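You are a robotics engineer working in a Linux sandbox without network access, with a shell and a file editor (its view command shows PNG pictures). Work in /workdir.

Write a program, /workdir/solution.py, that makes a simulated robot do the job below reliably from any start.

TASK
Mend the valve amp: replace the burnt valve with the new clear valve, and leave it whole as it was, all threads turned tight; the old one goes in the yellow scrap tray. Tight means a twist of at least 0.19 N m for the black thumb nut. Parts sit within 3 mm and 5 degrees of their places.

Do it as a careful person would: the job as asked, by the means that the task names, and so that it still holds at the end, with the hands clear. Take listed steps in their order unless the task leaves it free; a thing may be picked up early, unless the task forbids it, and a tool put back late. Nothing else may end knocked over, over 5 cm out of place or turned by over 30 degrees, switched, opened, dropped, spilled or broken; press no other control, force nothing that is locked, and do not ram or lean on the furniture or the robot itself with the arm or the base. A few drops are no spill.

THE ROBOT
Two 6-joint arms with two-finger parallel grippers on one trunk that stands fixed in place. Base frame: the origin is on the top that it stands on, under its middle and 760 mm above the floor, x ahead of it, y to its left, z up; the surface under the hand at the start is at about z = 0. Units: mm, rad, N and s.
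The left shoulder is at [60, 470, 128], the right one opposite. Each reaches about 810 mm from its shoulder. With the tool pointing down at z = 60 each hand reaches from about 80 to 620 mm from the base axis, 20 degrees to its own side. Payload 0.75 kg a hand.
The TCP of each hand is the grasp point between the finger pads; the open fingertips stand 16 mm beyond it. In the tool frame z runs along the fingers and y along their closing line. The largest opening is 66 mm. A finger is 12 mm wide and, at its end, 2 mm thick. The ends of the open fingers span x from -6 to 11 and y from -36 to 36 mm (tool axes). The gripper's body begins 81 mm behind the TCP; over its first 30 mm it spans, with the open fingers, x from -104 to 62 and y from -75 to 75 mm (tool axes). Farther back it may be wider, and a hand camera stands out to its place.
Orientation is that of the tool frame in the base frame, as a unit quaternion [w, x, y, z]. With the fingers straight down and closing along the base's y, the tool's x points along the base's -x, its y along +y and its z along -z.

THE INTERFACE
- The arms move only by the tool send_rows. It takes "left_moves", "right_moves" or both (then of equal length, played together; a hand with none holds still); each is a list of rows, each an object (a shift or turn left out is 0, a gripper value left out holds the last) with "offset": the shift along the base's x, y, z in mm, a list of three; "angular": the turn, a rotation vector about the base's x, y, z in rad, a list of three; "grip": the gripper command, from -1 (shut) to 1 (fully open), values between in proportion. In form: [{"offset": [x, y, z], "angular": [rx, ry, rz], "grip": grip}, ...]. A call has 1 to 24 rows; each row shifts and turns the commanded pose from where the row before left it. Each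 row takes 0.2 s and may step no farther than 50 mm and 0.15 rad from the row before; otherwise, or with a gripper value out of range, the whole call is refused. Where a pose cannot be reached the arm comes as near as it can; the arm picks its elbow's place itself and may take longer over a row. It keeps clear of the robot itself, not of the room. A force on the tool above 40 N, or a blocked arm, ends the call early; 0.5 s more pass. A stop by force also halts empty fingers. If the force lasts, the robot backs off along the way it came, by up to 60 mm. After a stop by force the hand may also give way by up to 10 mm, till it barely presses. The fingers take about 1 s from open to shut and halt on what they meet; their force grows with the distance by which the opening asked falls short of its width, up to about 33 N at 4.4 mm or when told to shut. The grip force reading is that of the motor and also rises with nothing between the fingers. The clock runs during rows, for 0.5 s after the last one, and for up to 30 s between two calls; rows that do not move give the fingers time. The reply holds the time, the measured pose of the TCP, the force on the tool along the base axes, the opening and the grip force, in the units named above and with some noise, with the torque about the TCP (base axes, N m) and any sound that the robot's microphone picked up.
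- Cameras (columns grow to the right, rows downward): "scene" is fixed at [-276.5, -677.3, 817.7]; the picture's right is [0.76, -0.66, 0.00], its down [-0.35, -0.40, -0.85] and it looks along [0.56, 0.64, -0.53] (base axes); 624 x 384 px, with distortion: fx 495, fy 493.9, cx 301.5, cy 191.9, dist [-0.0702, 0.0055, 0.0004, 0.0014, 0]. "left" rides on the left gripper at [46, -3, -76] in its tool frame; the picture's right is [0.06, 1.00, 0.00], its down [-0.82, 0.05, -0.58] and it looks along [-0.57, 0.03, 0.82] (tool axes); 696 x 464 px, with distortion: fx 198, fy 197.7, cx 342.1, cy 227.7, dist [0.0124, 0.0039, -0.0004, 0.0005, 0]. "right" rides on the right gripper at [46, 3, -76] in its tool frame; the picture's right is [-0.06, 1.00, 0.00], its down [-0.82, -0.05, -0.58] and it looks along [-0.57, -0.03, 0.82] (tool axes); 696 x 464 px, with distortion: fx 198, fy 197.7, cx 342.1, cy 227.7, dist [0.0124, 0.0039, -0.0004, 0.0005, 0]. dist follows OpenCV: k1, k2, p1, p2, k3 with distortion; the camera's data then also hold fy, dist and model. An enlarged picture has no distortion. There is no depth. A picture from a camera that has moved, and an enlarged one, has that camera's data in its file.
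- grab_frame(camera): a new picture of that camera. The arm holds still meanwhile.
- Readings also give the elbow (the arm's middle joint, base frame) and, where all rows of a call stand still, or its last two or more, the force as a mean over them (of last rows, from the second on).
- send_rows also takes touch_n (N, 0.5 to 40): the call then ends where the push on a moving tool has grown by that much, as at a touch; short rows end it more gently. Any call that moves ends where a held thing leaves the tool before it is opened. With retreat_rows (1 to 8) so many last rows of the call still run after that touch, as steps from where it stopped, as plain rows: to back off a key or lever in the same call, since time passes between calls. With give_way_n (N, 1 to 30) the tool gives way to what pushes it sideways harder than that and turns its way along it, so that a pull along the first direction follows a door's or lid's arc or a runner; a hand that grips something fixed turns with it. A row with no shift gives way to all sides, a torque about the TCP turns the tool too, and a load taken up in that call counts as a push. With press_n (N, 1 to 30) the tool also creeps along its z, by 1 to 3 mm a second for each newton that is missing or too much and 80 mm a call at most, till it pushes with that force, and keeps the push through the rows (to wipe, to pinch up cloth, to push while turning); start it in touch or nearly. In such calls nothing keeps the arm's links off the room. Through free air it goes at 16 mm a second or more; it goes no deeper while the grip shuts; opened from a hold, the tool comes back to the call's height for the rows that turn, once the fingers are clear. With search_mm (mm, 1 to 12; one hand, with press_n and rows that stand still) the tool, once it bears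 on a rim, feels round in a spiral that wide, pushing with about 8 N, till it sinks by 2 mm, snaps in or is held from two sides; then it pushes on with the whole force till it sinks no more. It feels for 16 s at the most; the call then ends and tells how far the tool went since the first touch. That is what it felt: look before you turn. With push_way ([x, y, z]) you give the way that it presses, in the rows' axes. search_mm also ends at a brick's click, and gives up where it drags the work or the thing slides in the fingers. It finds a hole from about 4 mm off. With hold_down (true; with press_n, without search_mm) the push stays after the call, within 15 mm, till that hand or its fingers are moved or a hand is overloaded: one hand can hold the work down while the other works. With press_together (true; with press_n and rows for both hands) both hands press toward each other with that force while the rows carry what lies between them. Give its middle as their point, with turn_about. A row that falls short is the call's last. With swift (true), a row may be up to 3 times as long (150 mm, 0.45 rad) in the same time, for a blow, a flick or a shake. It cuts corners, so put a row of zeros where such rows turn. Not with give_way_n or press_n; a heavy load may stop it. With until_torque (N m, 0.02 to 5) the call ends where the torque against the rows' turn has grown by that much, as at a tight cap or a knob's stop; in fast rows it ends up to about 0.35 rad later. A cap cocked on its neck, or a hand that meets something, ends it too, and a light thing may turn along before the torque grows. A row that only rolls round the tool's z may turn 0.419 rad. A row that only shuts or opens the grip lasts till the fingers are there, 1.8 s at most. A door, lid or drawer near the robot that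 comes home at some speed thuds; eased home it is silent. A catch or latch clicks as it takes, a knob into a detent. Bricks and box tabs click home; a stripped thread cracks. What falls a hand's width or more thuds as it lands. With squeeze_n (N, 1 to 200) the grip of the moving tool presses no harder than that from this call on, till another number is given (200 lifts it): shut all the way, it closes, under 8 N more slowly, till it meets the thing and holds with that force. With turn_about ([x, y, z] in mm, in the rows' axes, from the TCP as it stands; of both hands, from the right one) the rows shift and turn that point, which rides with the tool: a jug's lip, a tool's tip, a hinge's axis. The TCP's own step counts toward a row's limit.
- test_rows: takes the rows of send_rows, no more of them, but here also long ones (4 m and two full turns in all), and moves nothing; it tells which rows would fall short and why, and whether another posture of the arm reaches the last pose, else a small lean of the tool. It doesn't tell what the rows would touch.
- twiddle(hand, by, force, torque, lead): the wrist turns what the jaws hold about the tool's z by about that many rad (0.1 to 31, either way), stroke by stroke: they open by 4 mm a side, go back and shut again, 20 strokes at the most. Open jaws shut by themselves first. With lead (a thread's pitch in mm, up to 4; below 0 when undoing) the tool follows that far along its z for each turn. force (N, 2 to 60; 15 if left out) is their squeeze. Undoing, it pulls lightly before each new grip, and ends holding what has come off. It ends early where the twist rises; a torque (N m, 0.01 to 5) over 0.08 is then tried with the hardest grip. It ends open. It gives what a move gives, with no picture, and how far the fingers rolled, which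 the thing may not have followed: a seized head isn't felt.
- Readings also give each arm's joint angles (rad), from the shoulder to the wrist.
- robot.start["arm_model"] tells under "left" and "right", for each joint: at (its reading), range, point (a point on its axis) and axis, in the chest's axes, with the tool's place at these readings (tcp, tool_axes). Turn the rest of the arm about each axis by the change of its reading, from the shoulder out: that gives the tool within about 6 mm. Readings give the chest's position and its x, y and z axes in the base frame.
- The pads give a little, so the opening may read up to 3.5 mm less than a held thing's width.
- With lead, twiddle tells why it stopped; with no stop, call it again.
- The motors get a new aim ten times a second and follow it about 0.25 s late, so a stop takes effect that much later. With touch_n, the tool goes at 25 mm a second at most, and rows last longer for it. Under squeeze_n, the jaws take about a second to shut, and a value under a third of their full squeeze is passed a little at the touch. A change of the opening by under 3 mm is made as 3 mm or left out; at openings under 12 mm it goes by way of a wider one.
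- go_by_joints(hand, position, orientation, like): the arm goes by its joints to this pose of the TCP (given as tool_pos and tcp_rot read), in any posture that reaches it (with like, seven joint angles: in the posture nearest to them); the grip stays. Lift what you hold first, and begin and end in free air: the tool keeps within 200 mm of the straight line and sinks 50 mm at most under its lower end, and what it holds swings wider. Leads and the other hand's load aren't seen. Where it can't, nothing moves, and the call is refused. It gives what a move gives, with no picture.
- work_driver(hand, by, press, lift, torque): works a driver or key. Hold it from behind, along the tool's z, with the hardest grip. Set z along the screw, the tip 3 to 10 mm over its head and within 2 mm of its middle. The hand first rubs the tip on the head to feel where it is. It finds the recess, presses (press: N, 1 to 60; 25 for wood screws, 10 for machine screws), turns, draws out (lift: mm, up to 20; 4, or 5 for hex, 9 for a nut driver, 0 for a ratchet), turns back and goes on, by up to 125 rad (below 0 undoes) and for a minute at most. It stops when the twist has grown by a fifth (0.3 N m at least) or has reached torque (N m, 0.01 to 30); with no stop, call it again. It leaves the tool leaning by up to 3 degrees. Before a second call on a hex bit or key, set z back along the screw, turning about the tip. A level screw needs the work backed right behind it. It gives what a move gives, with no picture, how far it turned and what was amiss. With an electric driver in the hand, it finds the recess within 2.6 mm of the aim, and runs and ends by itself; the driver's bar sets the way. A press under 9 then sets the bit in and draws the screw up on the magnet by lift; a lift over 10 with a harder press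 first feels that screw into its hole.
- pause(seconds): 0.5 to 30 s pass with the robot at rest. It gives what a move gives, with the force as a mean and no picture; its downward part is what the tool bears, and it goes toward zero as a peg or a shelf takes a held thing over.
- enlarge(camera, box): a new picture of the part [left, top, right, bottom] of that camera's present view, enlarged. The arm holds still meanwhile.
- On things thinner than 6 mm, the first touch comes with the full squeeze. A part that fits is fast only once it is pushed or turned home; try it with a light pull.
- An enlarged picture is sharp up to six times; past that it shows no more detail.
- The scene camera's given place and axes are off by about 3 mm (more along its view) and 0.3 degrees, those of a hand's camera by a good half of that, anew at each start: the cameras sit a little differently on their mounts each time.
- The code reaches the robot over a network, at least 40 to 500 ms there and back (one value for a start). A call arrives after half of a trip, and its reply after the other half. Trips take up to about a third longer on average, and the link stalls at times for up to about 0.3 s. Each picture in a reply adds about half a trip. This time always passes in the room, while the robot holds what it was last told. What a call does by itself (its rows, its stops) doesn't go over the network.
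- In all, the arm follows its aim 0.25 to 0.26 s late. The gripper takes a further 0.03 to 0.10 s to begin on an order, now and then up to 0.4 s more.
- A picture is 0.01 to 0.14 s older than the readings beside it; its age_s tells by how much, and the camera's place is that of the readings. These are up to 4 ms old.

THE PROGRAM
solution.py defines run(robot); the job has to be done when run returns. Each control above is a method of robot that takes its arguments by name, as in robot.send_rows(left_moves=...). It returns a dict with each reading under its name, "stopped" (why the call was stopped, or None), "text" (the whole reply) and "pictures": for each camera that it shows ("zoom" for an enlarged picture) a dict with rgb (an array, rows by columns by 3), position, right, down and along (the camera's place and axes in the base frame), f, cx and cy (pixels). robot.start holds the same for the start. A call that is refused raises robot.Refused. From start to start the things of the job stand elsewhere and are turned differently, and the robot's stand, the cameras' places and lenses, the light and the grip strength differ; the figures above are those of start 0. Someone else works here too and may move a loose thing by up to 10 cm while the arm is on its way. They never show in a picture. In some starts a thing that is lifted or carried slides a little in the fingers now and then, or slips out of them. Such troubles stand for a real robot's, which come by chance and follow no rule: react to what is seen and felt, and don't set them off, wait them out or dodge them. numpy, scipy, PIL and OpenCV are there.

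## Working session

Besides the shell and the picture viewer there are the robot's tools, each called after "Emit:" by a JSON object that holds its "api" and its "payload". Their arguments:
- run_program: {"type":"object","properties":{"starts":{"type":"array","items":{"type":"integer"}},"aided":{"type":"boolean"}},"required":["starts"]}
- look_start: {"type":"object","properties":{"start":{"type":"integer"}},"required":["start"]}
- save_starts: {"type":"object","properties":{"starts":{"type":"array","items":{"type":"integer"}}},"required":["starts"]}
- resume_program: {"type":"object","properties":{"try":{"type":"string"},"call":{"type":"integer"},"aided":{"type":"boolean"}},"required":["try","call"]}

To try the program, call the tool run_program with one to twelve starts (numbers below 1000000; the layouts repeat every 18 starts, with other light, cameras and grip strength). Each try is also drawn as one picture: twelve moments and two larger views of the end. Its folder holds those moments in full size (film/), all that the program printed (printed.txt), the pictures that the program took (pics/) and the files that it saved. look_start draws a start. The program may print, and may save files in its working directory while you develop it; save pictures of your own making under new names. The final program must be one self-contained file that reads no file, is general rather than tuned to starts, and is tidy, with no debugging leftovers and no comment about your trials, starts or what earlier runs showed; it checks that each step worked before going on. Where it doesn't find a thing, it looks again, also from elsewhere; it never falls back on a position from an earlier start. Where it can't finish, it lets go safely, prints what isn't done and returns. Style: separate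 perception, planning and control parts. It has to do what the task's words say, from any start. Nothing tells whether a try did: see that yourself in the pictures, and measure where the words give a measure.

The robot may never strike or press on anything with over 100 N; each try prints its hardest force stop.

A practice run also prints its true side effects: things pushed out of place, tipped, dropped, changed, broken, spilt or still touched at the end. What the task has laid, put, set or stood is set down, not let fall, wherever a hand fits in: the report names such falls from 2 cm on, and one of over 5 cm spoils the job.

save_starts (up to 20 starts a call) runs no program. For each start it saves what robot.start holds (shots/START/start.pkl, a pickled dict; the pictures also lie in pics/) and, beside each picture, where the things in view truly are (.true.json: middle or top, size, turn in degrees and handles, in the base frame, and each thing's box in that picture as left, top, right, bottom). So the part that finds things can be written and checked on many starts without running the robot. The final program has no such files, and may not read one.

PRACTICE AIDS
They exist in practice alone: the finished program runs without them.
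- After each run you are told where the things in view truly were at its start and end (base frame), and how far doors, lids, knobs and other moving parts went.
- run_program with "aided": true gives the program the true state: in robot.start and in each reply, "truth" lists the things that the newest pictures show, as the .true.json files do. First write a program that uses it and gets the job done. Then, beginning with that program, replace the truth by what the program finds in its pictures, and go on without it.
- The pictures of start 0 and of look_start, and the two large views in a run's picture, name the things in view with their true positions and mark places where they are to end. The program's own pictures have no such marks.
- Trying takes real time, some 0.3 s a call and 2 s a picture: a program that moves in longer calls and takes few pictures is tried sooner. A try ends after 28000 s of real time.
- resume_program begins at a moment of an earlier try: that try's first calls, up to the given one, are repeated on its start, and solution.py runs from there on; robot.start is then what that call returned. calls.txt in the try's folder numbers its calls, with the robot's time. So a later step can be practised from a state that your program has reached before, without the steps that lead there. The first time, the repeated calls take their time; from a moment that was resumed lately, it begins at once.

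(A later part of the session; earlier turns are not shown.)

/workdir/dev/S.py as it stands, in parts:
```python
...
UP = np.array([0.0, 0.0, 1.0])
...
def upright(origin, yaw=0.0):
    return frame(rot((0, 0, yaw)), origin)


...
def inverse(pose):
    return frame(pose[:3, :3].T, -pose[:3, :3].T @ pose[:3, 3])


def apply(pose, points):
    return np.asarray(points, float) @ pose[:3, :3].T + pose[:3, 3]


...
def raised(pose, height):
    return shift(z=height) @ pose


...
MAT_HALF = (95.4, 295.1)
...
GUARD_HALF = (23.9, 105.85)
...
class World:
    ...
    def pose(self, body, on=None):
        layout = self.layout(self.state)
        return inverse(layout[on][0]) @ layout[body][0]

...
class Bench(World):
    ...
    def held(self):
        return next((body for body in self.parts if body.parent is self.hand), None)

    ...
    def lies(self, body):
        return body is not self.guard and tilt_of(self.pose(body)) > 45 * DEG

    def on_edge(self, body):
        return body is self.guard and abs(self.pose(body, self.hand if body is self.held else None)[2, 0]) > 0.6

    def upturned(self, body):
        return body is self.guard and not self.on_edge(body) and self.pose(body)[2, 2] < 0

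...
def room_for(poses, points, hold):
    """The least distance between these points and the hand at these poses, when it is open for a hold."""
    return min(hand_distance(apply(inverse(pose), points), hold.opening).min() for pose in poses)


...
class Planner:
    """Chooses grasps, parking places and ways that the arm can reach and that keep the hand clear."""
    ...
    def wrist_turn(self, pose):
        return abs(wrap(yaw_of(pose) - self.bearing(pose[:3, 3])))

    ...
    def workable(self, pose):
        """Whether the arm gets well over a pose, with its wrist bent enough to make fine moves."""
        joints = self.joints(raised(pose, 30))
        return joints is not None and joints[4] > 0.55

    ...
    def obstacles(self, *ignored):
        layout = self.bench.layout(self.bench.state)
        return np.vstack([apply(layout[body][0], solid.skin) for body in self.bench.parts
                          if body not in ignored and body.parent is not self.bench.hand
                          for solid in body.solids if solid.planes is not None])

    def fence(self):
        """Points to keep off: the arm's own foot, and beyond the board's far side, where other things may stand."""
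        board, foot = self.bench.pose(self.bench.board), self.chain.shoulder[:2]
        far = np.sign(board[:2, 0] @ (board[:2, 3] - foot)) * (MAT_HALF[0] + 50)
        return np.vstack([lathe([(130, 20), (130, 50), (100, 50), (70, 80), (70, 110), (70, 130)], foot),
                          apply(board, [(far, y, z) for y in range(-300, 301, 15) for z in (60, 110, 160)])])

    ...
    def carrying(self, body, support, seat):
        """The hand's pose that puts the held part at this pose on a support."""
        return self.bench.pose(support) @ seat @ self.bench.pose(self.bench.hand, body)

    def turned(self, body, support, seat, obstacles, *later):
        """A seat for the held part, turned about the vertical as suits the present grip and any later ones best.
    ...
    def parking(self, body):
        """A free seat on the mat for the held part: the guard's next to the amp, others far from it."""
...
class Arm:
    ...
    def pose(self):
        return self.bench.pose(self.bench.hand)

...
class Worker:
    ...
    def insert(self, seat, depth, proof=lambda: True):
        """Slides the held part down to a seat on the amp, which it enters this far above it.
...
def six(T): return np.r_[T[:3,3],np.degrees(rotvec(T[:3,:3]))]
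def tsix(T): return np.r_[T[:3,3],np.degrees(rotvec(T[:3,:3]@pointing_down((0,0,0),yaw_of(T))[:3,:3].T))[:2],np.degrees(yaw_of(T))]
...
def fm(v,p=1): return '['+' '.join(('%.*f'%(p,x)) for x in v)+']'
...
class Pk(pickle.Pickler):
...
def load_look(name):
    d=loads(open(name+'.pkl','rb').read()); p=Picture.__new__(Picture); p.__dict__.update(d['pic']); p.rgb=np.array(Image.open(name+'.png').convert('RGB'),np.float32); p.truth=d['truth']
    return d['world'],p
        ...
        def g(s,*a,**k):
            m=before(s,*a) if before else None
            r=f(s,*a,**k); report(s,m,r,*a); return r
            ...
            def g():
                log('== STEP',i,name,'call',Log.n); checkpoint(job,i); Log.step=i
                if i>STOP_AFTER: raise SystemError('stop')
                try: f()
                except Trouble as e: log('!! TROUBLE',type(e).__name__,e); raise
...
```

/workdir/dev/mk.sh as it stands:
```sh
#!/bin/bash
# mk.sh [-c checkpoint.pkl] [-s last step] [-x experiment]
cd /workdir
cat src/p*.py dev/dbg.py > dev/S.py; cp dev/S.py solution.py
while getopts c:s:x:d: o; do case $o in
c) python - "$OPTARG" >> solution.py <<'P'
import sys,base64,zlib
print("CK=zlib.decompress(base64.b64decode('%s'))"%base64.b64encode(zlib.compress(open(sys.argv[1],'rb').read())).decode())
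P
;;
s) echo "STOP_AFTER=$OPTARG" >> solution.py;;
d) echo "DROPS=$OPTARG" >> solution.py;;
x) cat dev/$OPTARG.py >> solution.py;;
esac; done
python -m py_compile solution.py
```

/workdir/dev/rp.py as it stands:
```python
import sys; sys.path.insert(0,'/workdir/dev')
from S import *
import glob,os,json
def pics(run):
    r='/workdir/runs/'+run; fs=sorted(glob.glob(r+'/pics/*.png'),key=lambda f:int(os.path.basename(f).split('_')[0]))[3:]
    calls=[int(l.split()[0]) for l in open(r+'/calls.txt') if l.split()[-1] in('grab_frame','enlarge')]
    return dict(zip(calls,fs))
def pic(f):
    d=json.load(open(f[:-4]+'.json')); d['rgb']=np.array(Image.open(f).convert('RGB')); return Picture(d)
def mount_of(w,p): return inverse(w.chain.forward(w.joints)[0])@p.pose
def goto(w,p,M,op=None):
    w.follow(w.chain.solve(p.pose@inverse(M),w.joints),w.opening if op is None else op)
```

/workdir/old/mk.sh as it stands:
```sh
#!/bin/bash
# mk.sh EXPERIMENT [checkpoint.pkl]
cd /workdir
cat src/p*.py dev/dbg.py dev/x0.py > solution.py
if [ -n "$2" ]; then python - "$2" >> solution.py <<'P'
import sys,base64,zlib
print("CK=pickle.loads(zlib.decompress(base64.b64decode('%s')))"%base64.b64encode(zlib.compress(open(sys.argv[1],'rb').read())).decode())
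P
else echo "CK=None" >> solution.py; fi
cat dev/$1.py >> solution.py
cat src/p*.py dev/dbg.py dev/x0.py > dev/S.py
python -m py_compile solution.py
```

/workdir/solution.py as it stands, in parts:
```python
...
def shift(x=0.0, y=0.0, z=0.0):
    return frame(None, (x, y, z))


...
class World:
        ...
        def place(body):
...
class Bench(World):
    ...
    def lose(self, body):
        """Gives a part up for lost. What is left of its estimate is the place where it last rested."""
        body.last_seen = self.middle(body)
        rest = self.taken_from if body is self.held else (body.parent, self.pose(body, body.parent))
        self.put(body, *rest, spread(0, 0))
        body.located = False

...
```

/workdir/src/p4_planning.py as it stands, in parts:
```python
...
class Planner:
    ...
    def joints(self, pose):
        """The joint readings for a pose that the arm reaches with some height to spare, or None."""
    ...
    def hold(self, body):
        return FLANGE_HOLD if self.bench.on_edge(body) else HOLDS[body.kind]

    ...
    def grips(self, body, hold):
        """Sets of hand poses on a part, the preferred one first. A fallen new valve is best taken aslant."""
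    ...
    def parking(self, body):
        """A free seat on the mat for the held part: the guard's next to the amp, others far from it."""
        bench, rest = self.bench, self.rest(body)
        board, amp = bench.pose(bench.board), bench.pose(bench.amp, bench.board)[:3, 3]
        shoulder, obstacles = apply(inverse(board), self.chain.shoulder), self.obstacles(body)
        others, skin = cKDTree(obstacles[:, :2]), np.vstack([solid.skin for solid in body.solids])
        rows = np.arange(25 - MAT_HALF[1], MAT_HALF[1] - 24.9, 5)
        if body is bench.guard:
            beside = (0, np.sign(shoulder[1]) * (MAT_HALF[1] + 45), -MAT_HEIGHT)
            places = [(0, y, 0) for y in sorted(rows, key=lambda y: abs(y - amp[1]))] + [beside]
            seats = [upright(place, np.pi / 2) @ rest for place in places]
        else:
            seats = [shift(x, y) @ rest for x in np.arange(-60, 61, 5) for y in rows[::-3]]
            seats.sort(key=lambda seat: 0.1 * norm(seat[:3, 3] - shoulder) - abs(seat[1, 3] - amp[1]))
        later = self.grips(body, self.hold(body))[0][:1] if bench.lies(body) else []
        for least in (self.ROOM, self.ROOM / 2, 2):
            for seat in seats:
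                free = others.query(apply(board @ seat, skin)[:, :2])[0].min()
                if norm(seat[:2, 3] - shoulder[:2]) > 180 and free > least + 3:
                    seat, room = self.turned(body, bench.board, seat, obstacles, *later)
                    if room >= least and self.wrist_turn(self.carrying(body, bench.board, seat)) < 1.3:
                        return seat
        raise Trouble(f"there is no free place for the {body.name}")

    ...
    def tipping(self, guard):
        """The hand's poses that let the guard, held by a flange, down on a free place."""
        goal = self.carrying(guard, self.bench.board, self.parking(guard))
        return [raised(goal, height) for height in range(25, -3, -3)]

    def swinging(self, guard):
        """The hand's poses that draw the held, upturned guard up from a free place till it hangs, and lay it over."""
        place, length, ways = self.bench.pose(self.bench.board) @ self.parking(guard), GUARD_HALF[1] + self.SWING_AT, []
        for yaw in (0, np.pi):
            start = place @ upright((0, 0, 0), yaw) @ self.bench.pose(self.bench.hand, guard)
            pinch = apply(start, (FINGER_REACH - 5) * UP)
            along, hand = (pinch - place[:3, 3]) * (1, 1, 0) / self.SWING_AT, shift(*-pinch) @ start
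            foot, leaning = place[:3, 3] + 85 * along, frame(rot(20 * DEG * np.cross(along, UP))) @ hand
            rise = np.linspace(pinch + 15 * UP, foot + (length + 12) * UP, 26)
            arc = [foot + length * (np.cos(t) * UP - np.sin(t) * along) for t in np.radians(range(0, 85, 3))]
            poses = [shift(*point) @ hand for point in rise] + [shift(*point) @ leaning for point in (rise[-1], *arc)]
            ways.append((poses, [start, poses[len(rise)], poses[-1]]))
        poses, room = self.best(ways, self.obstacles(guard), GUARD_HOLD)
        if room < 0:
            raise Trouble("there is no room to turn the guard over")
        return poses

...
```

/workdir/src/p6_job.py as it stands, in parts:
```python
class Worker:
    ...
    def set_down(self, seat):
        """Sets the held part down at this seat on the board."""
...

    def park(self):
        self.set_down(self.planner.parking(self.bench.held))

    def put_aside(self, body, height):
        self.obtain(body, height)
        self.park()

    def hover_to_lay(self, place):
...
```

```bash
cd /workdir && cat dev/dbg.py | sed -n 1,200p | cut -c1-220
```

```text
# ---------------------------------------------------------------- development only
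import pickle, base64, zlib, time, io, traceback
from PIL import Image
np.set_printoptions(precision=2,suppress=True,linewidth=170)
class Log:
    f=None; n=0; truth=None; job=None; save=True
def log(*a):
    if Log.f is None: Log.f=open('log.txt','w')
    print(*a,file=Log.f,flush=True)
def six(T): return np.r_[T[:3,3],np.degrees(rotvec(T[:3,:3]))]
def tsix(T): return np.r_[T[:3,3],np.degrees(rotvec(T[:3,:3]@pointing_down((0,0,0),yaw_of(T))[:3,:3].T))[:2],np.degrees(yaw_of(T))]
def dsix(d): return np.r_[d[:3],np.degrees(d[3:])]
def fm(v,p=1): return '['+' '.join(('%.*f'%(p,x)) for x in v)+']'
class Spy:
    def __init__(s,robot,first=0): s.r=robot; s.start=robot.start; s.Refused=robot.Refused; Log.n=first; Log.truth=robot.start.get('truth')
    def __getattr__(s,name):
        f=getattr(s.r,name)
        def call(**k):
            r=f(**k); Log.n+=1
            if r.get('truth'): Log.truth=r['truth']
            if name not in('grab_frame','enlarge'):
                side='right' if 'right_moves' in k or k.get('hand')=='right' else 'left'
                rows=k.get(side+'_moves'); a=name
                if rows:
                    a='%dr %s %.2f'%(len(rows),fm(np.sum([w.get('offset',[0,0,0]) for w in rows],0)),np.sum([w.get('angular',[0,0,0]) for w in rows],0)[2])
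                    if 'grip' in rows[0]: a+=' g%.0f'%((rows[0]['grip']+1)*33)
                    a+=''.join(' %s=%s'%(x,y) for x,y in k.items() if not x.endswith('_moves'))
                log('#%d'%Log.n,a,'t',r.get('t'),'p',fm(r[side+'_tool_pos']),'J6 %.3f'%r[side+'_joint angles'][6],'F',fm(r[side+'_wrist_force']),'T',fm(r[side+'_torque'],2),'op',r.get(side+'_opening'),r.get(side+'_grip_f
                    ('STOP '+r['stopped'][:110]) if r['stopped'] else '',{x:y for x,y in r.items() if x not in KNOWN and not x.startswith(('left_','right_','left joints','right joints','stopped'))} or '')
            return r
        return call
KNOWN={'stops so far','stopped','text','t','chest position','chest axes','pictures','truth','taken'}
def draw(fit,fn=None,k=1):
    im=np.clip(fit.picture.rgb,0,255).astype(np.uint8)
    if k!=1: im=cv2.resize(im,None,fx=k,fy=k,interpolation=cv2.INTER_CUBIC)
    lay=fit.world.layout(fit.state)
    for e in fit.edges:
        err,_,noise=fit.misfit(e,lay); uv=e.pixels+err[:,None]*e.normals
        for a,g in zip(uv,e.found&(abs(err)<2*noise)):
            x,y=np.round((a+.5)*k-.5).astype(int); im[max(y,0):y+2,max(x,0):x+2]=(0,255,0) if g else (255,0,255)
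    if fn: Image.fromarray(im).save(fn)
    return im
G=globals()
class Pk(pickle.Pickler):
    def persistent_id(s,o):
        if isinstance(o,Spy): return '@robot'
        if isinstance(o,type) and G.get(o.__name__) is o and o.__module__==Body.__module__: return o.__name__
        for n in('BOARD','AMP','GUARD','NUT','VALVE','CLEAR_VALVE','TRAY'):
            if o is G[n]: return n
def dumps(o):
    b=io.BytesIO(); Pk(b).dump(o); return b.getvalue()
def loads(data,robot=None):
    class U(pickle.Unpickler):
        def persistent_load(s,n): return robot if n=='@robot' else G[n]
    d=U(io.BytesIO(data)).load(); w=d['world'] if 'world' in d else d['job'].bench
    for b in w.bodies: b.kind=b.name.split()[-1]; b.last_seen=getattr(b,'last_seen',np.zeros(3))
    w.spare.solids=CLEAR_VALVE
    if 'job' in d: old='loose' not in d['job'].__dict__; d['step']={6:5,7:6}.get(d['step'],d['step']) if old else d['step']; d['job'].__dict__.setdefault('loose',d['job'].__dict__.get('unparked',set())); d['job'].arm.__d
    return d
def save_look(world,pic,tag=''):
    if not Log.save: return
    name='L%03d%s'%(Log.n,tag)
    Image.fromarray(pic.rgb.astype(np.uint8)).save(name+'.png',compress_level=1)
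    open(name+'.pkl','wb').write(dumps(dict(world=world,truth=Log.truth,pic={k:v for k,v in pic.__dict__.items() if k!='rgb'})))
def load_look(name):
    d=loads(open(name+'.pkl','rb').read()); p=Picture.__new__(Picture); p.__dict__.update(d['pic']); p.rgb=np.array(Image.open(name+'.png').convert('RGB'),np.float32); p.truth=d['truth']
    return d['world'],p
def checkpoint(job,step):
    a=job.arm; r,w=a.reply,getattr(a,'whole',None); a.reply={k:v for k,v in r.items() if k!='pictures'}; a.whole=None
    open('ck%03d.pkl'%Log.n,'wb').write(dumps(dict(job=job,n=Log.n,step=step))); a.reply,a.whole=r,w
def short(b,w): return 'solid' if isinstance(b,Solid) else {'thumb nut':'nut%d'%(b is w.nuts[1]),'fitted valve':'v%d'%(b is w.valves[1]),'burnt valve':'burnt','new valve':'new'}.get(b.name,b.name)
def truth(*names):
    for t in (Log.truth or []):
        if any(n in t['name'] for n in names): log('   T',t['name'],t.get('centre',t.get('top')),t.get('yaw'),t.get('tilt'))
def instrument():
    def after(cls,name,report,before=None):
        f=getattr(cls,name)
        def g(s,*a,**k):
            m=before(s,*a) if before else None
            r=f(s,*a,**k); report(s,m,r,*a); return r
        setattr(cls,name,g)
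    def pre(w,pic,*a):
        save_look(w,pic); return w.pose(w.hand,w.amp)
    def post(w,h0,fit,pic):
        held=[b for b in w.parts if b.parent is w.hand]
        log('#%d look'%Log.n,' '.join('%s:%d/%.2f'%(short(b,w),*fit.agreement(b)) for b in w.parts if fit.agreement(b)[0]>7),'| hand',fm(tsix(w.pose(w.hand,w.amp))),'corr',fm(dsix(gap(h0,w.pose(w.hand,w.amp)))),
            *(('| held',fm(six(w.pose(held[0],w.amp))),'grip',fm(tsix(w.pose(w.hand,held[0])))) if held else ()))
        if held:
            p=w.pose(held[0])[:3,3]; c=[t for t in (Log.truth or []) if held[0].name.split()[-1] in t['name'] and 'centre' in t and 'amp' not in t['name']]
            if c: t=min(c,key=lambda t: norm(np.array(t['centre'][:2])-p[:2])); log('   T',t['name'],t['centre'],t['yaw'],t['tilt'])
    after(Bench,'update',post,pre)
    after(Bench,'discover',lambda w,m,r,p: log('   discover',r,fm(six(w.pose(w.board))),fm(six(w.pose(w.amp,w.board))),fm(np.degrees(w.state[:6]))),lambda w,p: save_look(w,p,'d'))
    after(Bench,'calibrate',lambda w,m,r,p: log('   calibrate',fm(six(w.pose(w.camera,w.hand)),2)))
    after(Bench,'find_tray',lambda w,m,r,p: log('   tray',r,fm(six(w.pose(w.tray,w.board)))))
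    after(Bench,'gloss',lambda w,m,r,p,v: log('   gloss',short(v,w),r),lambda w,p,v: save_look(w,p,'g'))
    after(Bench,'tray_floor',lambda w,m,r,p: log('   tray_floor',r),lambda w,p: save_look(w,p,'t'))
    after(Bench,'patches',lambda w,m,r,b,p: log('   patches',short(b,w),[fm((w.pose(w.board)@x)[:3,3],0) for x in r]),lambda w,b,p: save_look(w,p,'s'))
    after(Bench,'confirm',lambda w,m,r,pl,p,sh: r and (log('   confirm',r,fm(six(w.pose(pl[0][0]))),'mid',fm(w.middle(pl[0][0]))),truth(pl[0][0].name.split()[-1])),lambda w,pl,p,sh: save_look(w,p,'c'))
    after(Fit,'shows',lambda f,m,r,b,*a: r or b is f.world.held or log('   not shown',short(b,f.world),'%d/%.2f'%f.agreement(b)))
    after(Arm,'settle',lambda a,m,r,goal,tol,tip=(0,0,0),*k: log('   settled',fm(dsix(gap(a.pose,goal))),'beside %.2f'%a.fine_steps(goal,tip)[3],'sag',fm(a.friction.state[:,0]*1e3,0),'play',fm(a.friction.state[:,1]*1e3,0
    after(Arm,'send',lambda a,m,r,*k: a.lag() is None or log('      lag',fm(a.lag()*1e3,0)))
    after(Arm,'bear',lambda a,m,r,line,force: log('   bear',force,fm(dsix(gap(a.pose,line)))))
    after(Bench,'offset',lambda w,m,r,b,seat: log('   offset',short(b,w),'%.1f %.1f %.1f'%(r[0],r[1],r[2]/DEG)))
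    for n in('travel','reach','lift','release','park','insert','regrip','retreat','survey','spot','lay','let_go','stand_up','shove','tip_flat','turn_over'):
        for cls in(Worker,Job):
            if n in cls.__dict__: after(cls,n,lambda *a: None,lambda *a,n=n: log('-',n))
    after(Job,'turn_nut',lambda j,m,r,*a: log('   turned %.3f twist %.2f'%(r,j.arm.twist)))
    go=Worker.go
    def dropping(s,*corners):
        b=s.bench.held
        if b and Log.step in DROPS and len(corners)>1:
            kind,amount=DROPS.pop(Log.step); arm=s.arm; log('** TEST',kind,amount)
            if kind=='drop': arm.glide(raised(arm.pose,amount),10)
            if kind=='mid': go(s,*corners[:-2],moved(s.planner.over(arm.pose),gap(s.planner.over(arm.pose),s.planner.over(corners[-1]))*amount))
            arm.grip(arm.opening+14); arm.call('pause',seconds=1.5); arm.grip(0); s.check_hold()
        return go(s,*corners)
    Worker.go=dropping
    steps=Job.steps
    def numbered(job):
        Log.job=job
        def wrap_step(i,name,f):
            def g():
                log('== STEP',i,name,'call',Log.n); checkpoint(job,i); Log.step=i
                if i>STOP_AFTER: raise SystemError('stop')
                try: f()
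                except Trouble as e: log('!! TROUBLE',type(e).__name__,e); raise
            return g
        return [(n,wrap_step(i,n,f)) for i,(n,f) in enumerate(steps(job))][Log.first:]
    Job.steps=numbered
Log.first=0; Log.step=-1; DROPS={}; STOP_AFTER=99; CK=None; EXPERIMENT=None
plain_run=run
def run(robot):
    instrument(); t0=time.process_time()
    if CK:
        spy=Spy(robot); d=loads(CK,spy); Log.n=d['n']; Log.first=d['step']; job=d['job']
        if 'left_tool_pos' in robot.start: job.arm.reply=robot.start
        Job.__new__=lambda cls,r: job; Job.__init__=lambda s,r: None
    else: spy=Spy(robot)
    try:
        if EXPERIMENT: EXPERIMENT(job if CK else Job(spy))
        else: plain_run(spy)
    except SystemError: pass
    except Exception: log(traceback.format_exc()); print(traceback.format_exc()[-600:])
    log('cpu',time.process_time()-t0)
```

```bash
cd /workdir && bash dev/mk.sh && cd dev && cat > t_b.py <<'E'
from rp import *
w,p=load_look('/workdir/runs/080_start103/L230d'); pl=Planner(w); g=w.guard
print('held',w.held and w.held.name, fm(six(w.pose(g,w.hand))), 'on_edge',w.on_edge(g), w.pose(g)[:3,:3])
print('nuts',[fm(w.pose(n)[:3,3]) for n in w.nuts])
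rest=pl.rest(g); board=w.pose(w.board); obstacles=pl.obstacles(g); others=cKDTree(obstacles[:,:2]); skin=np.vstack([s.skin for s in g.solids])
sh=apply(inverse(board),pl.chain.shoulder)
for y in list(range(150,281,10))+[MAT_HALF[1]+45]:
    seat=upright((0,y,0),np.pi/2)@rest
    free=others.query(apply(board@seat,skin)[:,:2])[0].min()
    s,room=pl.turned(g,w.board,seat,obstacles)
    print(y,'free %.0f'%free,'sh %.0f'%norm(seat[:2,3]-sh[:2]),'room %.1f'%room, s is not None and '%.2f'%pl.wrist_turn(pl.carrying(g,w.board,s)))
print(MAT_HALF,GUARD_HALF)
E
python t_b.py
```

```text
held guard [1.0 5.9 28.6 -69.4 69.4 69.3] on_edge True [[ 0.    1.   -0.01]
 [-0.01  0.01  1.  ]
 [ 1.   -0.    0.01]]
nuts ['[237.1 422.2 11.8]', '[277.1 422.5 11.8]']
150 free 22 sh 266 room 12.0 2.53
160 free 32 sh 260 room 12.0 2.56
170 free 42 sh 254 room 12.0 2.60
180 free 52 sh 248 room 12.0 2.63
190 free 42 sh 243 room 12.0 2.67
200 free 32 sh 238 room 12.0 2.71
210 free 22 sh 233 room 10.5 2.75
220 free 12 sh 228 room 6.2 2.79
230 free 2 sh 224 room 5.2 2.84
240 free 0 sh 221 room 4.1 2.88
250 free 0 sh 217 room 4.5 2.93
260 free 0 sh 214 room 10.9 2.97
270 free 0 sh 212 room 12.0 3.02
280 free 0 sh 210 room 12.0 3.07
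340.1 free 46 sh 208 room 12.0 0.00
(95.4, 295.1) (23.9, 105.85)
```

```bash
cd /workdir && awk '/^#358/{f=1} /^#434/{f=0} f' runs/080_start101/log.txt | grep -v "lag\|settled\|not shown\|patches" | cut -c1-290 | tail -62
```

```text
- park
- travel
#472 2r [3.2 -1.0 -6.5] 0.00 t 757.6 p [251.0 151.0 328.4] J6 1.079 F [1.3 -2.2 -1.2] T [-0.02 -0.09 0.04] op 47.7 25.8  
#473 6r [0.0 0.0 0.0] -1.10 t 759.5 p [251.4 151.0 328.2] J6 -0.010 F [0.4 -1.9 -2.5] T [-0.13 -0.09 0.06] op 47.7 26.2  
#474 21r [68.9 339.1 -282.0] 1.12 t 764.5 p [317.3 492.9 55.2] J6 -0.023 F [1.3 0.2 1.9] T [-0.09 0.21 -0.05] op 47.8 27.1  
#475 look board:12/1.00 guard:121/0.43 nut1:56/0.88 | hand [51.6 342.1 43.7 0.0 -1.1 0.9] corr [-0.0 -0.1 0.2 -0.1 0.1 0.0] | held [-0.6 341.2 25.2 -124.4 123.4 -7.4] grip [-0.5 -54.0 -12.3 174.4 -1.1 89.6]
   T steel valve guard [265.0, 492.0, 31.0] 1.0 167
#476 5r [10.1 -2.8 -32.8] -0.02 t 767.5 p [322.8 491.6 19.3] J6 -0.005 F [-3.5 0.4 0.9] T [-0.05 0.10 -0.02] op 47.7 26.2  
#477 5r [-9.4 0.7 -11.5] 0.00 t 769.2 p [322.7 491.8 18.2] J6 -0.003 F [-3.3 0.9 24.3] T [-0.15 0.22 0.02] op 47.7 25.9  
- release
#478 2r [7.1 -0.1 12.2] 0.00 t 770.3 p [322.7 491.8 18.4] J6 -0.003 F [-0.2 0.3 -2.9] T [0.00 -0.31 -0.09] op 47.7 25.6  
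   bear 0 [0.0 0.0 -0.2 0.0 -0.1 -0.0]
#479 1r [0.0 0.0 0.0] 0.00 g66 t 771.4 p [321.9 491.8 18.7] J6 0.000 F [1.2 0.0 -1.4] T [-0.06 0.08 -0.04] op 65.7 0.1  
#480 5r [1.5 -0.1 41.5] -0.00 t 773.1 p [322.1 490.9 56.8] J6 0.000 F [0.0 0.1 -1.9] T [0.03 -0.06 -0.02] op 65.7 0.1  
#481 look board:20/0.90 guard:123/0.94 nut1:55/0.89 | hand [56.5 340.0 45.7 0.3 5.1 0.4] corr [0.0 -0.2 0.4 -0.1 0.1 -0.0]
- reach
- travel
#484 14r [-7.7 1.0 -11.2] 0.01 t 777.6 p [320.0 491.3 53.6] J6 -0.012 F [0.1 0.4 2.0] T [-0.03 0.06 -0.02] op 65.7 0.1  
#485 1r [0.0 0.0 0.0] 0.00 g66 t 778.5 p [319.9 491.3 53.1] J6 -0.012 F [0.7 -0.3 1.4] T [-0.04 0.03 -0.06] op 65.7 0.1  
#486 look board:18/0.94 guard:120/0.92 nut1:57/0.84 | hand [54.0 340.3 42.1 0.1 0.4 0.7] corr [-0.2 -0.1 0.3 -0.1 0.1 0.0]
#487 3r [0.5 -0.0 -16.9] -0.01 t 780.3 p [320.7 491.5 36.3] J6 -0.012 F [0.2 0.2 2.4] T [0.01 0.05 0.00] op 65.7 0.0  
#488 4r [-0.2 0.0 -18.2] -0.00 t 781.8 p [320.3 490.8 18.3] J6 -0.030 F [-0.2 -1.2 1.4] T [-0.02 0.06 0.05] op 65.7 0.0  
#489 look board:14/0.79 guard:135/0.87 nut1:74/0.92 | hand [54.7 339.7 6.8 -0.1 -0.1 0.0] corr [0.1 -0.2 -0.2 0.1 0.1 -0.0]
#490 2r [3.5 -0.0 4.0] 0.01 t 783.3 p [319.4 492.0 18.1] J6 -0.012 F [0.5 1.0 -1.2] T [-0.01 0.03 -0.03] op 65.7 0.1  
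#491 2r [0.4 -0.3 -0.2] -0.01 t 784.4 p [319.4 492.2 18.1] J6 -0.010 F [-0.4 0.0 -0.9] T [0.01 0.01 0.00] op 65.7 0.0  
#492 2r [0.4 -0.3 0.0] -0.00 t 785.5 p [319.4 491.5 18.1] J6 -0.019 F [-0.9 -0.6 -0.7] T [0.01 -0.05 0.01] op 65.7 0.0  
#493 2r [0.3 0.4 0.0] 0.01 t 786.6 p [319.8 491.8 18.1] J6 -0.016 F [0.8 0.3 -0.8] T [-0.05 0.09 -0.02] op 65.7 0.1  
#494 1r [0.0 0.0 0.0] 0.00 g0 squeeze_n=28 t 788.0 p [320.5 491.8 18.0] J6 -0.012 F [-1.1 0.5 -0.6] T [0.12 -0.04 0.00] op 47.7 26.7  
#495 24r [-0.2 -0.2 123.8] -0.00 t 793.6 p [319.5 491.4 136.2] J6 -0.017 F [0.1 -1.1 -4.4] T [0.01 -0.17 -0.04] op 47.7 26.3  
#496 14r [-2.3 -0.2 69.5] -0.00 t 797.0 p [319.2 491.4 206.3] J6 -0.017 F [-0.3 -1.2 -4.7] T [0.07 -0.14 0.05] op 47.7 25.8  
- retreat
#497 1r [0.0 0.0 0.2] 0.00 t 798.5 p [319.1 491.4 206.3] J6 -0.017 F [0.6 -0.6 -4.2] T [0.05 -0.17 0.05] op 47.7 26.2  
#498 go_by_joints t 799.4 p [318.9 491.3 204.8] J6 -0.017 F [0.0 0.3 -1.0] T [0.01 -0.09 -0.02] op 47.7 26.2  
- survey
- travel
#499 2r [2.6 -0.7 7.0] -0.00 t 800.5 p [318.6 491.5 205.3] J6 -0.017 F [-1.7 1.0 -3.2] T [-0.04 -0.18 -0.07] op 47.7 25.7  
#500 6r [0.0 0.0 0.0] 1.10 t 802.4 p [318.8 491.3 205.3] J6 1.075 F [-0.3 0.4 -3.7] T [0.06 0.02 -0.05] op 47.7 25.8  
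#501 14r [-73.4 -340.1 121.1] -1.12 t 805.9 p [249.6 151.7 326.3] J6 1.082 F [-2.0 4.3 -5.0] T [-0.06 -0.13 0.06] op 47.7 25.7  
   discover True [270.4 155.2 11.6 0.1 -0.1 1.0] [0.2 -0.3 -0.1 0.0 0.0 -0.0] [-1.2 -0.1 0.0 0.1 0.1 -3.0]
== RECOVER
- retreat
#504 go_by_joints t 807.4 p [250.2 150.6 323.2] J6 1.080 F [-0.1 -0.5 0.7] T [0.01 -0.11 0.03] op 47.7 26.0  
- survey
- travel
#505 3r [-0.4 5.1 17.8] 0.00 t 808.9 p [250.7 152.4 328.5] J6 1.079 F [0.5 -0.5 -4.2] T [-0.03 -0.11 0.04] op 47.7 26.3  
   discover True [270.4 155.1 11.6 0.1 -0.1 1.0] [0.1 -0.2 -0.1 0.0 0.0 0.0] [-1.2 -0.1 0.0 0.1 0.1 -3.0]
- park
- travel
#507 2r [0.2 -2.5 -6.1] -0.01 t 811.0 p [250.8 151.9 328.5] J6 1.072 F [-0.3 -0.2 -3.0] T [-0.07 -0.09 -0.05] op 47.7 25.8  
#508 6r [0.0 0.0 0.0] -1.10 t 812.8 p [251.5 152.2 328.2] J6 -0.012 F [-0.7 -0.2 -2.3] T [-0.12 -0.05 0.02] op 47.7 26.4  
#509 21r [70.4 338.3 -282.4] 1.11 t 817.8 p [318.9 491.5 55.5] J6 -0.026 F [0.4 -0.2 0.7] T [-0.04 0.23 -0.04] op 47.8 26.8  
#510 look board:12/1.00 guard:124/0.35 nut1:56/0.84 | hand [53.3 340.7 44.1 0.1 -0.6 0.1] corr [-0.0 0.0 0.2 -0.1 0.1 -0.0] | held [1.3 340.5 26.1 -124.0 123.8 -7.4] grip [-0.1 -53.7 -11.8 173.9 0.0 90.0]
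   T steel valve guard [268.0, 492.0, 31.0] 0.0 166
#511 5r [7.1 -1.7 -34.1] -0.01 t 820.8 p [321.7 491.3 18.9] J6 -0.005 F [-5.0 0.7 2.0] T [-0.02 -0.55 -0.07] op 47.8 26.0  
#512 5r [-8.5 0.9 -11.5] 0.00 t 822.5 p [321.8 491.3 17.7] J6 -0.005 F [-3.5 0.2 24.9] T [-0.08 0.22 0.04] op 47.7 26.1  
- release
#513 2r [6.3 -0.4 11.6] 0.00 t 823.5 p [321.8 491.3 17.9] J6 -0.005 F [3.4 -1.4 2.0] T [0.10 0.00 0.00] op 47.7 26.2  
   bear 0 [0.0 0.0 -0.2 -0.0 0.0 0.0]
#514 1r [0.0 0.0 0.0] 0.00 g66 t 824.6 p [321.3 491.3 17.9] J6 -0.005 F [-1.4 -0.2 -1.1] T [0.00 -0.06 0.00] op 65.7 0.1  
#515 5r [1.9 0.0 40.5] -0.00 t 826.3 p [320.7 491.1 53.9] J6 -0.012 F [-1.0 -0.3 -3.3] T [0.05 -0.03 0.04] op 65.7 0.2  
#516 look board:20/0.90 guard:125/0.96 nut0:8/0.00 nut1:55/0.89 | hand [54.9 340.2 42.7 0.3 5.9 -0.2] corr [-0.2 -0.1 0.4 -0.1 0.1 -0.0]
cpu 127.352070684
```

```bash
cd /workdir && awk '/^#385/{f=1} /^#43[0-9]/{f=0} f' runs/080_start101/log.txt | grep -v "lag\|settled\|not shown\|patches" | cut -c1-250 | grep "look\|TROUBLE\|confirm\|discover\|^- \| T steel" | head -50; cd dev; cat > t_b.py <<'E'
from rp import *
w,p=load_look('/workdir/runs/080_start101/L510'); pl=Planner(w); g=w.guard
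print('held',w.held and w.held.name, fm(six(w.pose(g,w.hand))), 'on_edge',w.on_edge(g))
print('nuts',[fm(w.pose(n)[:3,3]) for n in w.nuts])
rest=pl.rest(g); board=w.pose(w.board); obstacles=pl.obstacles(g); others=cKDTree(obstacles[:,:2]); skin=np.vstack([s.skin for s in g.solids])
sh=apply(inverse(board),pl.chain.shoulder)
for y in list(range(140,281,10))+[MAT_HALF[1]+45]:
    seat=upright((0,y,0),np.pi/2)@rest
    free=others.query(apply(board@seat,skin)[:,:2])[0].min()
    s,room=pl.turned(g,w.board,seat,obstacles)
    print(y,'free %.0f'%free,'sh %.0f'%norm(seat[:2,3]-sh[:2]),'room %.1f'%room, s is not None and '%.2f'%pl.wrist_turn(pl.carrying(g,w.board,s)))
E
python t_b.py
```

```text
held guard [52.2 -0.2 17.3 0.2 0.3 -89.8] on_edge False
nuts ['[236.1 424.9 12.0]', '[275.7 426.2 11.9]']
140 free 2 sh 272 room -12.2 2.27
150 free 12 sh 265 room -12.3 2.30
160 free 22 sh 259 room -11.9 2.33
170 free 32 sh 253 room -2.5 2.37
180 free 42 sh 247 room 7.4 2.40
190 free 44 sh 242 room 12.0 2.44
200 free 34 sh 237 room 12.0 2.48
210 free 24 sh 232 room 10.1 2.52
220 free 14 sh 227 room 2.3 2.56
230 free 4 sh 223 room 1.2 2.61
240 free 0 sh 219 room 0.3 2.66
250 free 0 sh 216 room -4.8 2.72
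260 free 0 sh 213 room -9.2 2.77
270 free 0 sh 211 room -15.7 0.19
280 free 0 sh 208 room -15.7 0.15
340.1 free 33 sh 206 room 12.0 0.08
```

```bash
cd /workdir && python - <<'E'
import sys; sys.path.insert(0,'dev')
p='src/p4_planning.py'; s=open(p).read()
old="""        later = self.grips(body, self.hold(body))[0][:1] if bench.lies(body) else []
"""
new=old+"""        turn = np.pi if bench.on_edge(body) or bench.upturned(body) else 1.3
"""
assert s.count(old)==1; s=s.replace(old,new)
old="self.carrying(body, bench.board, seat)) < 1.3:"
assert s.count(old)==1; s=s.replace(old,"self.carrying(body, bench.board, seat)) <= turn:")
open(p,'w').write(s)
E
bash dev/mk.sh; cd dev; cat > t_b.py <<'E'
from rp import *
w,p=load_look('/workdir/runs/080_start101/L510'); pl=Planner(w); g=w.guard
P=pl.swinging(g); print([fm(tsix(P[i])) for i in (0,26,-1)])
w,p=load_look('/workdir/runs/080_start103/L230d'); pl=Planner(w); g=w.guard
P=pl.tipping(g); print([fm(tsix(P[i])) for i in (0,-1)], pl.joints(P[0]))
E
python t_b.py; ls ../runs/080_start101/ck*; ls ../runs/080_start103/ck*
```

```text
../runs/080_start101/ck000.pkl
../runs/080_start101/ck005.pkl
../runs/080_start101/ck074.pkl
../runs/080_start101/ck143.pkl
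../runs/080_start101/ck166.pkl
../runs/080_start101/ck185.pkl
../runs/080_start101/ck218.pkl
../runs/080_start101/ck238.pkl
../runs/080_start101/ck291.pkl
../runs/080_start101/ck307.pkl
../runs/080_start101/ck340.pkl
../runs/080_start101/ck357.pkl
../runs/080_start101/ck418.pkl
../runs/080_start101/ck434.pkl
../runs/080_start101/ck448.pkl
../runs/080_start101/ck468.pkl
../runs/080_start101/ck483.pkl
../runs/080_start101/ck503.pkl
../runs/080_start103/ck000.pkl
../runs/080_start103/ck005.pkl
../runs/080_start103/ck076.pkl
../runs/080_start103/ck153.pkl
../runs/080_start103/ck174.pkl
../runs/080_start103/ck192.pklTraceback (most recent call last):
  File "/workdir/dev/t_b.py", line 3, in <module>
    P=pl.swinging(g); print([fm(tsix(P[i])) for i in (0,26,-1)])
  File "/workdir/dev/S.py", line 1377, in swinging
    raise Trouble("there is no room to turn the guard over")
S.Trouble: there is no room to turn the guard over
```

```bash
cd /workdir/dev; cat > t_b.py <<'E'
from rp import *
w,p=load_look('/workdir/runs/080_start103/L230d'); pl=Planner(w); g=w.guard
P=pl.tipping(g); print([fm(tsix(P[i])) for i in (0,-1)], pl.joints(P[0]))
w,p=load_look('/workdir/runs/080_start101/L510'); pl=Planner(w); g=w.guard
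print(fm(six(pl.parking(g))))
ob=pl.best
def best(ways,obst,hold):
    if isinstance(ways[0][0],list):
        for poses,key in ways:
            for k in key:
                d=[raised(k,h) for h in np.arange(0,max(111-k[2,3],1),20)]
                print(fm(tsix(k)),'room',room_for(d,obst,hold),'fence',room_for(d,pl.fence(),hold),'work',pl.workable(k))
    return ob(ways,obst,hold)
pl.best=best
P=pl.swinging(g); print([fm(tsix(P[i])) for i in (0,26,-1)])
E
python t_b.py 2>&1 | tail -12
```

```text
[215.1 338.8 29.3 -0.2 0.0 -178.8] room 12.322312544396823 fence 25.345574011744425 work True
[185.6 338.1 191.8 -0.7 20.1 -178.7] room 48.368072944496426 fence 70.74991677103327 work True
[343.2 341.8 38.4 -0.7 20.1 -178.7] room 19.49767159755203 fence -16.98455299296495 work True
[319.4 341.1 29.4 0.4 -0.1 1.2] room 13.215546983965632 fence -15.675455069498526 work True
[348.8 341.8 191.8 0.9 -20.2 1.3] room 71.41739357385723 fence 50.89337420223516 work True
[191.3 338.2 38.4 0.9 -20.2 1.3] room 18.025411974534734 fence 8.046239468185638 work True
Traceback (most recent call last):
  File "/workdir/dev/t_b.py", line 15, in <module>
    P=pl.swinging(g); print([fm(tsix(P[i])) for i in (0,26,-1)])
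  File "/workdir/dev/S.py", line 1377, in swinging
    raise Trouble("there is no room to turn the guard over")
S.Trouble: there is no room to turn the guard over
```

```bash
cd /workdir && python - <<'E'
p='src/p4_planning.py'; s=open(p).read()
old="""            ways.append((poses, [start, poses[len(rise)], poses[-1]]))
"""
new="""            for back in (shift(), shift(*-25 * along)):
                ways.append((list(back @ poses), back @ [start, poses[len(rise)], poses[-1]]))
"""
assert s.count(old)==1; s=s.replace(old,new)
open(p,'w').write(s)
E
bash dev/mk.sh; cd dev; python t_b.py 2>&1 | tail -16; cd ..; bash dev/mk.sh -c runs/080_start103/ck192.pkl -x x4; echo "FALLEN=True; STAGES=[]" >> solution.py
```

```text
[343.2 341.8 38.4 -0.7 20.1 -178.7] room 19.49767159755203 fence -16.98455299296495 work True
[240.2 339.4 29.3 -0.2 0.0 -178.8] room 12.389408571170918 fence 37.30553490156899 work True
[210.7 338.7 191.8 -0.7 20.1 -178.7] room 49.40232847422086 fence 82.32219296824141 work True
[368.3 342.4 38.4 -0.7 20.1 -178.7] room 23.02176051196224 fence -33.62915829567828 work True
[319.4 341.1 29.4 0.4 -0.1 1.2] room 13.215546983965632 fence -15.675455069498526 work True
[348.8 341.8 191.8 0.9 -20.2 1.3] room 71.41739357385723 fence 50.89337420223516 work True
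[191.3 338.2 38.4 0.9 -20.2 1.3] room 18.025411974534734 fence 8.046239468185638 work True
[294.3 340.6 29.4 0.4 -0.1 1.2] room 13.076788208938758 fence 9.244996461765368 work True
[323.8 341.3 191.8 0.9 -20.2 1.3] room 67.76939220299268 fence 75.88374740764199 work True
[166.3 337.6 38.4 0.9 -20.2 1.3] room 22.408731781227573 fence -7.787622473051954 work True
Traceback (most recent call last):
  File "/workdir/dev/t_b.py", line 15, in <module>
    P=pl.swinging(g); print([fm(tsix(P[i])) for i in (0,26,-1)])
  File "/workdir/dev/S.py", line 1378, in swinging
    raise Trouble("there is no room to turn the guard over")
S.Trouble: there is no room to turn the guard over
```

Emit:
{"api": "resume_program", "payload": {"try": "080_start103", "call": 192, "aided": true}}

```text
start 103: the program ran to its end; ended at 360 s after 52 calls; force stops 0; side effects: none; picture: runs/081_start103/film.png
truly, at the start (base frame, mm): red valve amp middle [258.0, 150.0, 88.0], turned -90.0 degrees; steel valve guard middle [240.0, 150.0, 146.0], turned -90.0 degrees; clear valve middle [240.0, 186.0, 103.0], turned -90.0 degrees; clear valve middle [220.0, -35.0, 54.0], turned -90.0 degrees; black thumb nut middle [240.0, 242.0, 158.0], turned -90.0 degrees; black thumb nut middle [240.0, 58.0, 158.0], turned -90.0 degrees; burnt valve middle [240.0, 114.0, 103.0], turned -90.0 degrees; amp scrap top [309.0, -82.0, 15.0], turned -90.0 degrees; music box lid middle [268.0, -630.0, 80.0], turned to -0.0 degrees (shut 0.0, open 100.0); coffee mill crank middle [490.0, -383.0, 101.0], turned to 0.0 degrees (shut 0.0, open 360.0); coffee bean jar middle [470.0, -470.0, 50.0], turned -90.0 degrees; music box crank middle [280.0, -657.0, 40.0], turned to 0.0 degrees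 (shut 0.0, open 360.0); music box middle [270.0, -630.0, 38.0], turned -90.0 degrees; valve amp leaflet middle [464.0, 356.0, 133.0], turned -90.0 degrees; coffee pot middle [270.0, -263.0, 45.0], turned 90.0 degrees; tea glass middle [450.0, -620.0, 43.0], turned 90.0 degrees
truly, at the end (base frame, mm): red valve amp middle [258.0, 150.0, 88.0], turned -90.0 degrees; steel valve guard middle [266.0, 306.0, 18.0], turned 179.0 degrees; clear valve middle [240.0, 186.0, 103.0], turned -90.0 degrees; clear valve middle [220.0, -35.0, 54.0], turned -90.0 degrees; black thumb nut middle [275.0, 419.0, 17.0], turned -112.0 degrees; black thumb nut middle [235.0, 419.0, 17.0], turned -90.0 degrees; burnt valve middle [240.0, 114.0, 103.0], turned -90.0 degrees; amp scrap top [309.0, -82.0, 15.0], turned -90.0 degrees; valve amp leaflet middle [464.0, 356.0, 133.0], turned -90.0 degrees; repair work board middle [265.0, 150.0, 13.0], turned -90.0 degrees; music box lid middle [268.0, -630.0, 80.0], turned to -0.0 degrees (shut 0.0, open 100.0); coffee mill crank middle [490.0, -383.0, 101.0], turned to 0.0 degrees (shut 0.0, open 360.0); coffee bean jar middle [470.0, -470.0, 50.0], turned -90.0 degrees; music box crank middle [280.0, -657.0, 40.0], turned to 0.0 degrees (shut 0.0, open 360.0); music box middle [270.0, -630.0, 38.0], turned -90.0 degrees; coffee pot middle [270.0, -263.0, 45.0], turned 90.0 degrees
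truly, parts that move: music box lid turns from 0 (shut) to 100 (open) degrees: -0 at the start, -0 to -0 on the way, -0 at the end; coffee mill crank turns from 0 (shut) to 360 (open) degrees: 0 at the start, 0 to 0 on the way, 0 at the end; music box crank turns from 0 (shut) to 360 (open) degrees: 0 at the start, 0 to 0 on the way, 0 at the end; soda stand head slides from 0 (shut) to 150 (open) mm: 0 at the start, 0 to 0 on the way, 0 at the end; soda siphon stand gas button slides from 0 (shut) to 6 (open) mm: -0 at the start, -0 to -0 on the way, -0 at the end
fell: ([121.0, 227.0, 59.0], -1.0, 'tilt', 90, [0.0, 119.0]) call 193
Trouble: staged.
Trouble: a place is out of the arm's reach.
-> True ([266.0, 306.0, 18.0], 179.0, 'tilt', 0, [11.0, 24.0]) call 244
```

```bash
cd /workdir && python - <<'E'
p='src/p4_planning.py'; s=open(p).read()
a=s.index("            rise = np.linspace(pinch + 15 * UP"); b=s.index("        poses, room = self.best(ways")
s=s[:a]+"""            arc = [foot + length * (np.cos(t) * UP - np.sin(t) * along) for t in np.radians(range(0, 85, 3))]
            for first in (pinch, pinch - 25 * along):
                rise = np.linspace(first + 15 * UP, foot + (length + 12) * UP, 26)
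                poses = [shift(*at) @ hand for at in rise] + [shift(*at) @ leaning for at in (rise[-1], *arc)]
                ways.append((poses, [shift(*first) @ hand, poses[len(rise)], poses[-1]]))
"""+s[b:]
open(p,'w').write(s)
E
bash dev/mk.sh; cd dev; python t_b.py 2>&1 | tail -1; cd ..; grep -v "lag\|settled\|not shown\|patches" runs/081_start103/log.txt | cut -c1-200 | awk '/- reach/{f=1} f' | head -50
```

```text
['[294.3 340.6 44.4 0.4 -0.1 1.2]', '[348.8 341.8 191.8 0.9 -20.2 1.3]', '[191.3 338.2 38.4 0.9 -20.2 1.3]']
- reach
- travel
#217 10r [-109.7 -60.2 -171.2] 0.01 t 316.4 p [111.2 234.5 122.7] J6 1.745 F [0.0 -0.6 1.9] T [0.07 0.05 0.00] op 65.7 0.1  
#218 1r [0.0 0.0 0.0] 0.00 g44 t 317.8 p [111.1 234.6 121.2] J6 1.749 F [0.8 0.5 0.7] T [-0.04 -0.04 0.03] op 43.9 0.1  
#219 look board:68/0.87 amp:80/0.54 guard:49/0.92 v1:33/0.52 | hand [-153.2 78.5 111.2 0.1 -20.7 -0.8] corr [0.9 0.0 0.3 -0.3 -0.2 -0.2]
#220 2r [-0.3 -1.0 -16.5] 0.00 t 319.1 p [110.4 232.6 106.8] J6 1.765 F [0.7 -0.5 2.2] T [0.06 0.04 0.02] op 43.9 0.1  
#221 4r [0.3 0.5 -18.9] 0.00 t 320.5 p [111.5 233.5 87.6] J6 1.798 F [0.9 0.1 1.8] T [0.06 0.05 -0.01] op 43.9 0.1  
#222 look board:20/0.95 amp:80/0.69 guard:63/0.90 v1:33/0.55 | hand [-153.2 77.1 77.4 0.2 -20.3 -1.0] corr [0.4 -0.2 -0.0 -0.1 0.2 -0.0]
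#223 2r [-0.8 -2.2 3.8] 0.01 t 321.8 p [110.3 233.7 86.9] J6 1.799 F [-0.2 0.3 -0.5] T [0.00 -0.02 -0.05] op 43.9 0.1  
#224 1r [0.0 0.0 0.0] 0.00 g0 squeeze_n=28 t 323.6 p [110.4 233.6 86.9] J6 1.799 F [-0.1 -0.8 1.3] T [0.11 0.01 -0.01] op 12.4 23.3  
#225 24r [-1.3 1.6 122.4] -0.02 t 329.0 p [108.1 234.4 204.2] J6 1.639 F [-0.7 0.2 -3.8] T [-0.04 -0.01 0.02] op 12.4 23.1  
#226 14r [0.1 -0.6 64.5] -0.01 t 332.3 p [108.2 234.0 271.1] J6 1.559 F [-0.5 2.4 -4.9] T [-0.07 0.04 0.03] op 12.4 22.7  
- travel
#227 2r [-0.7 2.7 2.1] 0.00 t 333.3 p [107.9 234.6 271.4] J6 1.557 F [-0.5 0.1 -3.7] T [-0.08 0.03 0.01] op 12.4 23.1  
#228 7r [0.0 0.0 0.0] 1.33 t 335.3 p [108.4 234.7 272.4] J6 2.944 F [0.3 -1.0 -2.2] T [0.05 -0.03 -0.04] op 12.4 23.1  
!! TROUBLE a place is out of the arm's reach
- retreat
#229 go_by_joints t 336.3 p [108.0 235.1 270.5] J6 2.950 F [-0.1 -1.5 -0.7] T [0.03 -0.04 0.08] op 12.4 22.8  
- survey
- travel
#230 2r [-0.3 -0.0 4.3] 0.01 t 337.3 p [108.2 235.7 269.9] J6 2.950 F [-1.2 1.7 -3.5] T [0.00 -0.06 0.02] op 12.4 23.1  
#231 10r [0.0 0.0 0.0] -1.85 t 339.9 p [108.1 235.9 269.8] J6 1.007 F [-0.3 2.0 -3.9] T [0.02 0.04 0.01] op 12.4 23.3  
#232 8r [141.3 -78.6 59.9] 0.56 t 342.1 p [248.6 156.6 329.3] J6 0.993 F [-3.5 4.7 -5.7] T [-0.02 -0.08 -0.03] op 12.4 22.9  
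   discover True [268.6 153.6 11.6 0.0 -0.1 0.3] [0.4 -0.1 -0.1 0.0 0.0 -0.0] [0.3 -0.3 0.3 -1.8 -1.1 1.5]
- park
- travel
#234 2r [-1.5 1.5 0.4] -0.01 t 343.3 p [249.0 155.5 329.2] J6 0.997 F [0.8 -1.2 -0.5] T [0.02 -0.02 -0.02] op 12.4 23.0  
#235 10r [0.0 0.0 0.0] 1.96 t 345.9 p [248.2 155.6 329.1] J6 2.955 F [-0.8 0.9 -3.7] T [-0.08 -0.01 -0.07] op 12.4 22.9  
#236 23r [22.3 159.8 -240.7] 0.91 t 351.3 p [269.8 319.7 95.0] J6 2.702 F [0.2 -0.3 0.3] T [0.06 0.07 -0.03] op 12.4 22.8  
#237 look board:36/0.97 amp:73/0.75 guard:49/0.90 v0:13/0.62 v1:14/0.57 new:8/0.75 | hand [0.8 170.9 78.2 -39.2 -0.4 180.0] corr [-0.2 0.4 -0.6 0.2 0.1 -0.1] | held [0.4 142.8 54.1 39.5 -39.7 83.6] gr
   T steel valve guard [266.0, 298.0, 61.0] -179.0 52
#238 3r [1.0 4.0 -22.0] 0.01 t 353.8 p [269.3 321.6 72.8] J6 2.587 F [0.1 -0.8 0.7] T [0.04 0.05 -0.01] op 12.4 23.1  
#239 4r [0.8 1.0 -8.1] 0.00 t 355.3 p [271.0 322.1 66.7] J6 2.545 F [-0.4 0.7 4.8] T [-0.03 0.12 -0.04] op 12.6 23.0  
- release
#240 2r [3.8 -1.9 6.3] -0.00 t 356.2 p [271.1 322.1 66.7] J6 2.543 F [2.3 -0.1 -3.9] T [-0.01 -0.05 -0.04] op 12.4 23.3  
   bear 0 [-0.1 0.0 0.0 0.1 -0.0 -0.1]
#241 1r [0.0 0.0 0.0] 0.00 g66 t 357.6 p [271.8 321.9 68.3] J6 2.541 F [1.8 -0.4 -2.3] T [0.00 -0.06 0.02] op 66.0 0.0  
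#242 5r [1.5 -0.8 42.9] -0.00 t 359.1 p [271.3 320.4 108.5] J6 2.693 F [-0.5 -1.1 -3.5] T [-0.01 -0.06 0.06] op 66.0 0.1  
#243 look board:60/0.83 amp:148/0.76 guard:99/0.47 v0:11/0.55 v1:11/0.36 new:8/1.00 | hand [2.0 171.5 91.6 -41.3 -1.6 180.0] corr [-0.3 0.3 -0.1 0.2 0.2 -0.0]
cpu 25.18753549
```

```bash
cd /workdir && python - <<'E'
p='src/p6_job.py'; s=open(p).read()
old="""    def park(self):
        self.set_down(self.planner.parking(self.bench.held))
"""
new='''    def park(self):
        """Sets the held part down on a free place. A guard that sinks flat from its edge has to be found anew."""
        body = self.bench.held
        self.set_down(self.planner.parking(body))
        if self.bench.on_edge(body):
            self.bench.lose(body)
'''
assert s.count(old)==1; s=s.replace(old,new)
open(p,'w').write(s)
E
bash dev/mk.sh -c runs/080_start101/ck357.pkl -x x4; echo "FALLEN=True; STAGES=[]" >> solution.py
```

```text
(no output)
```

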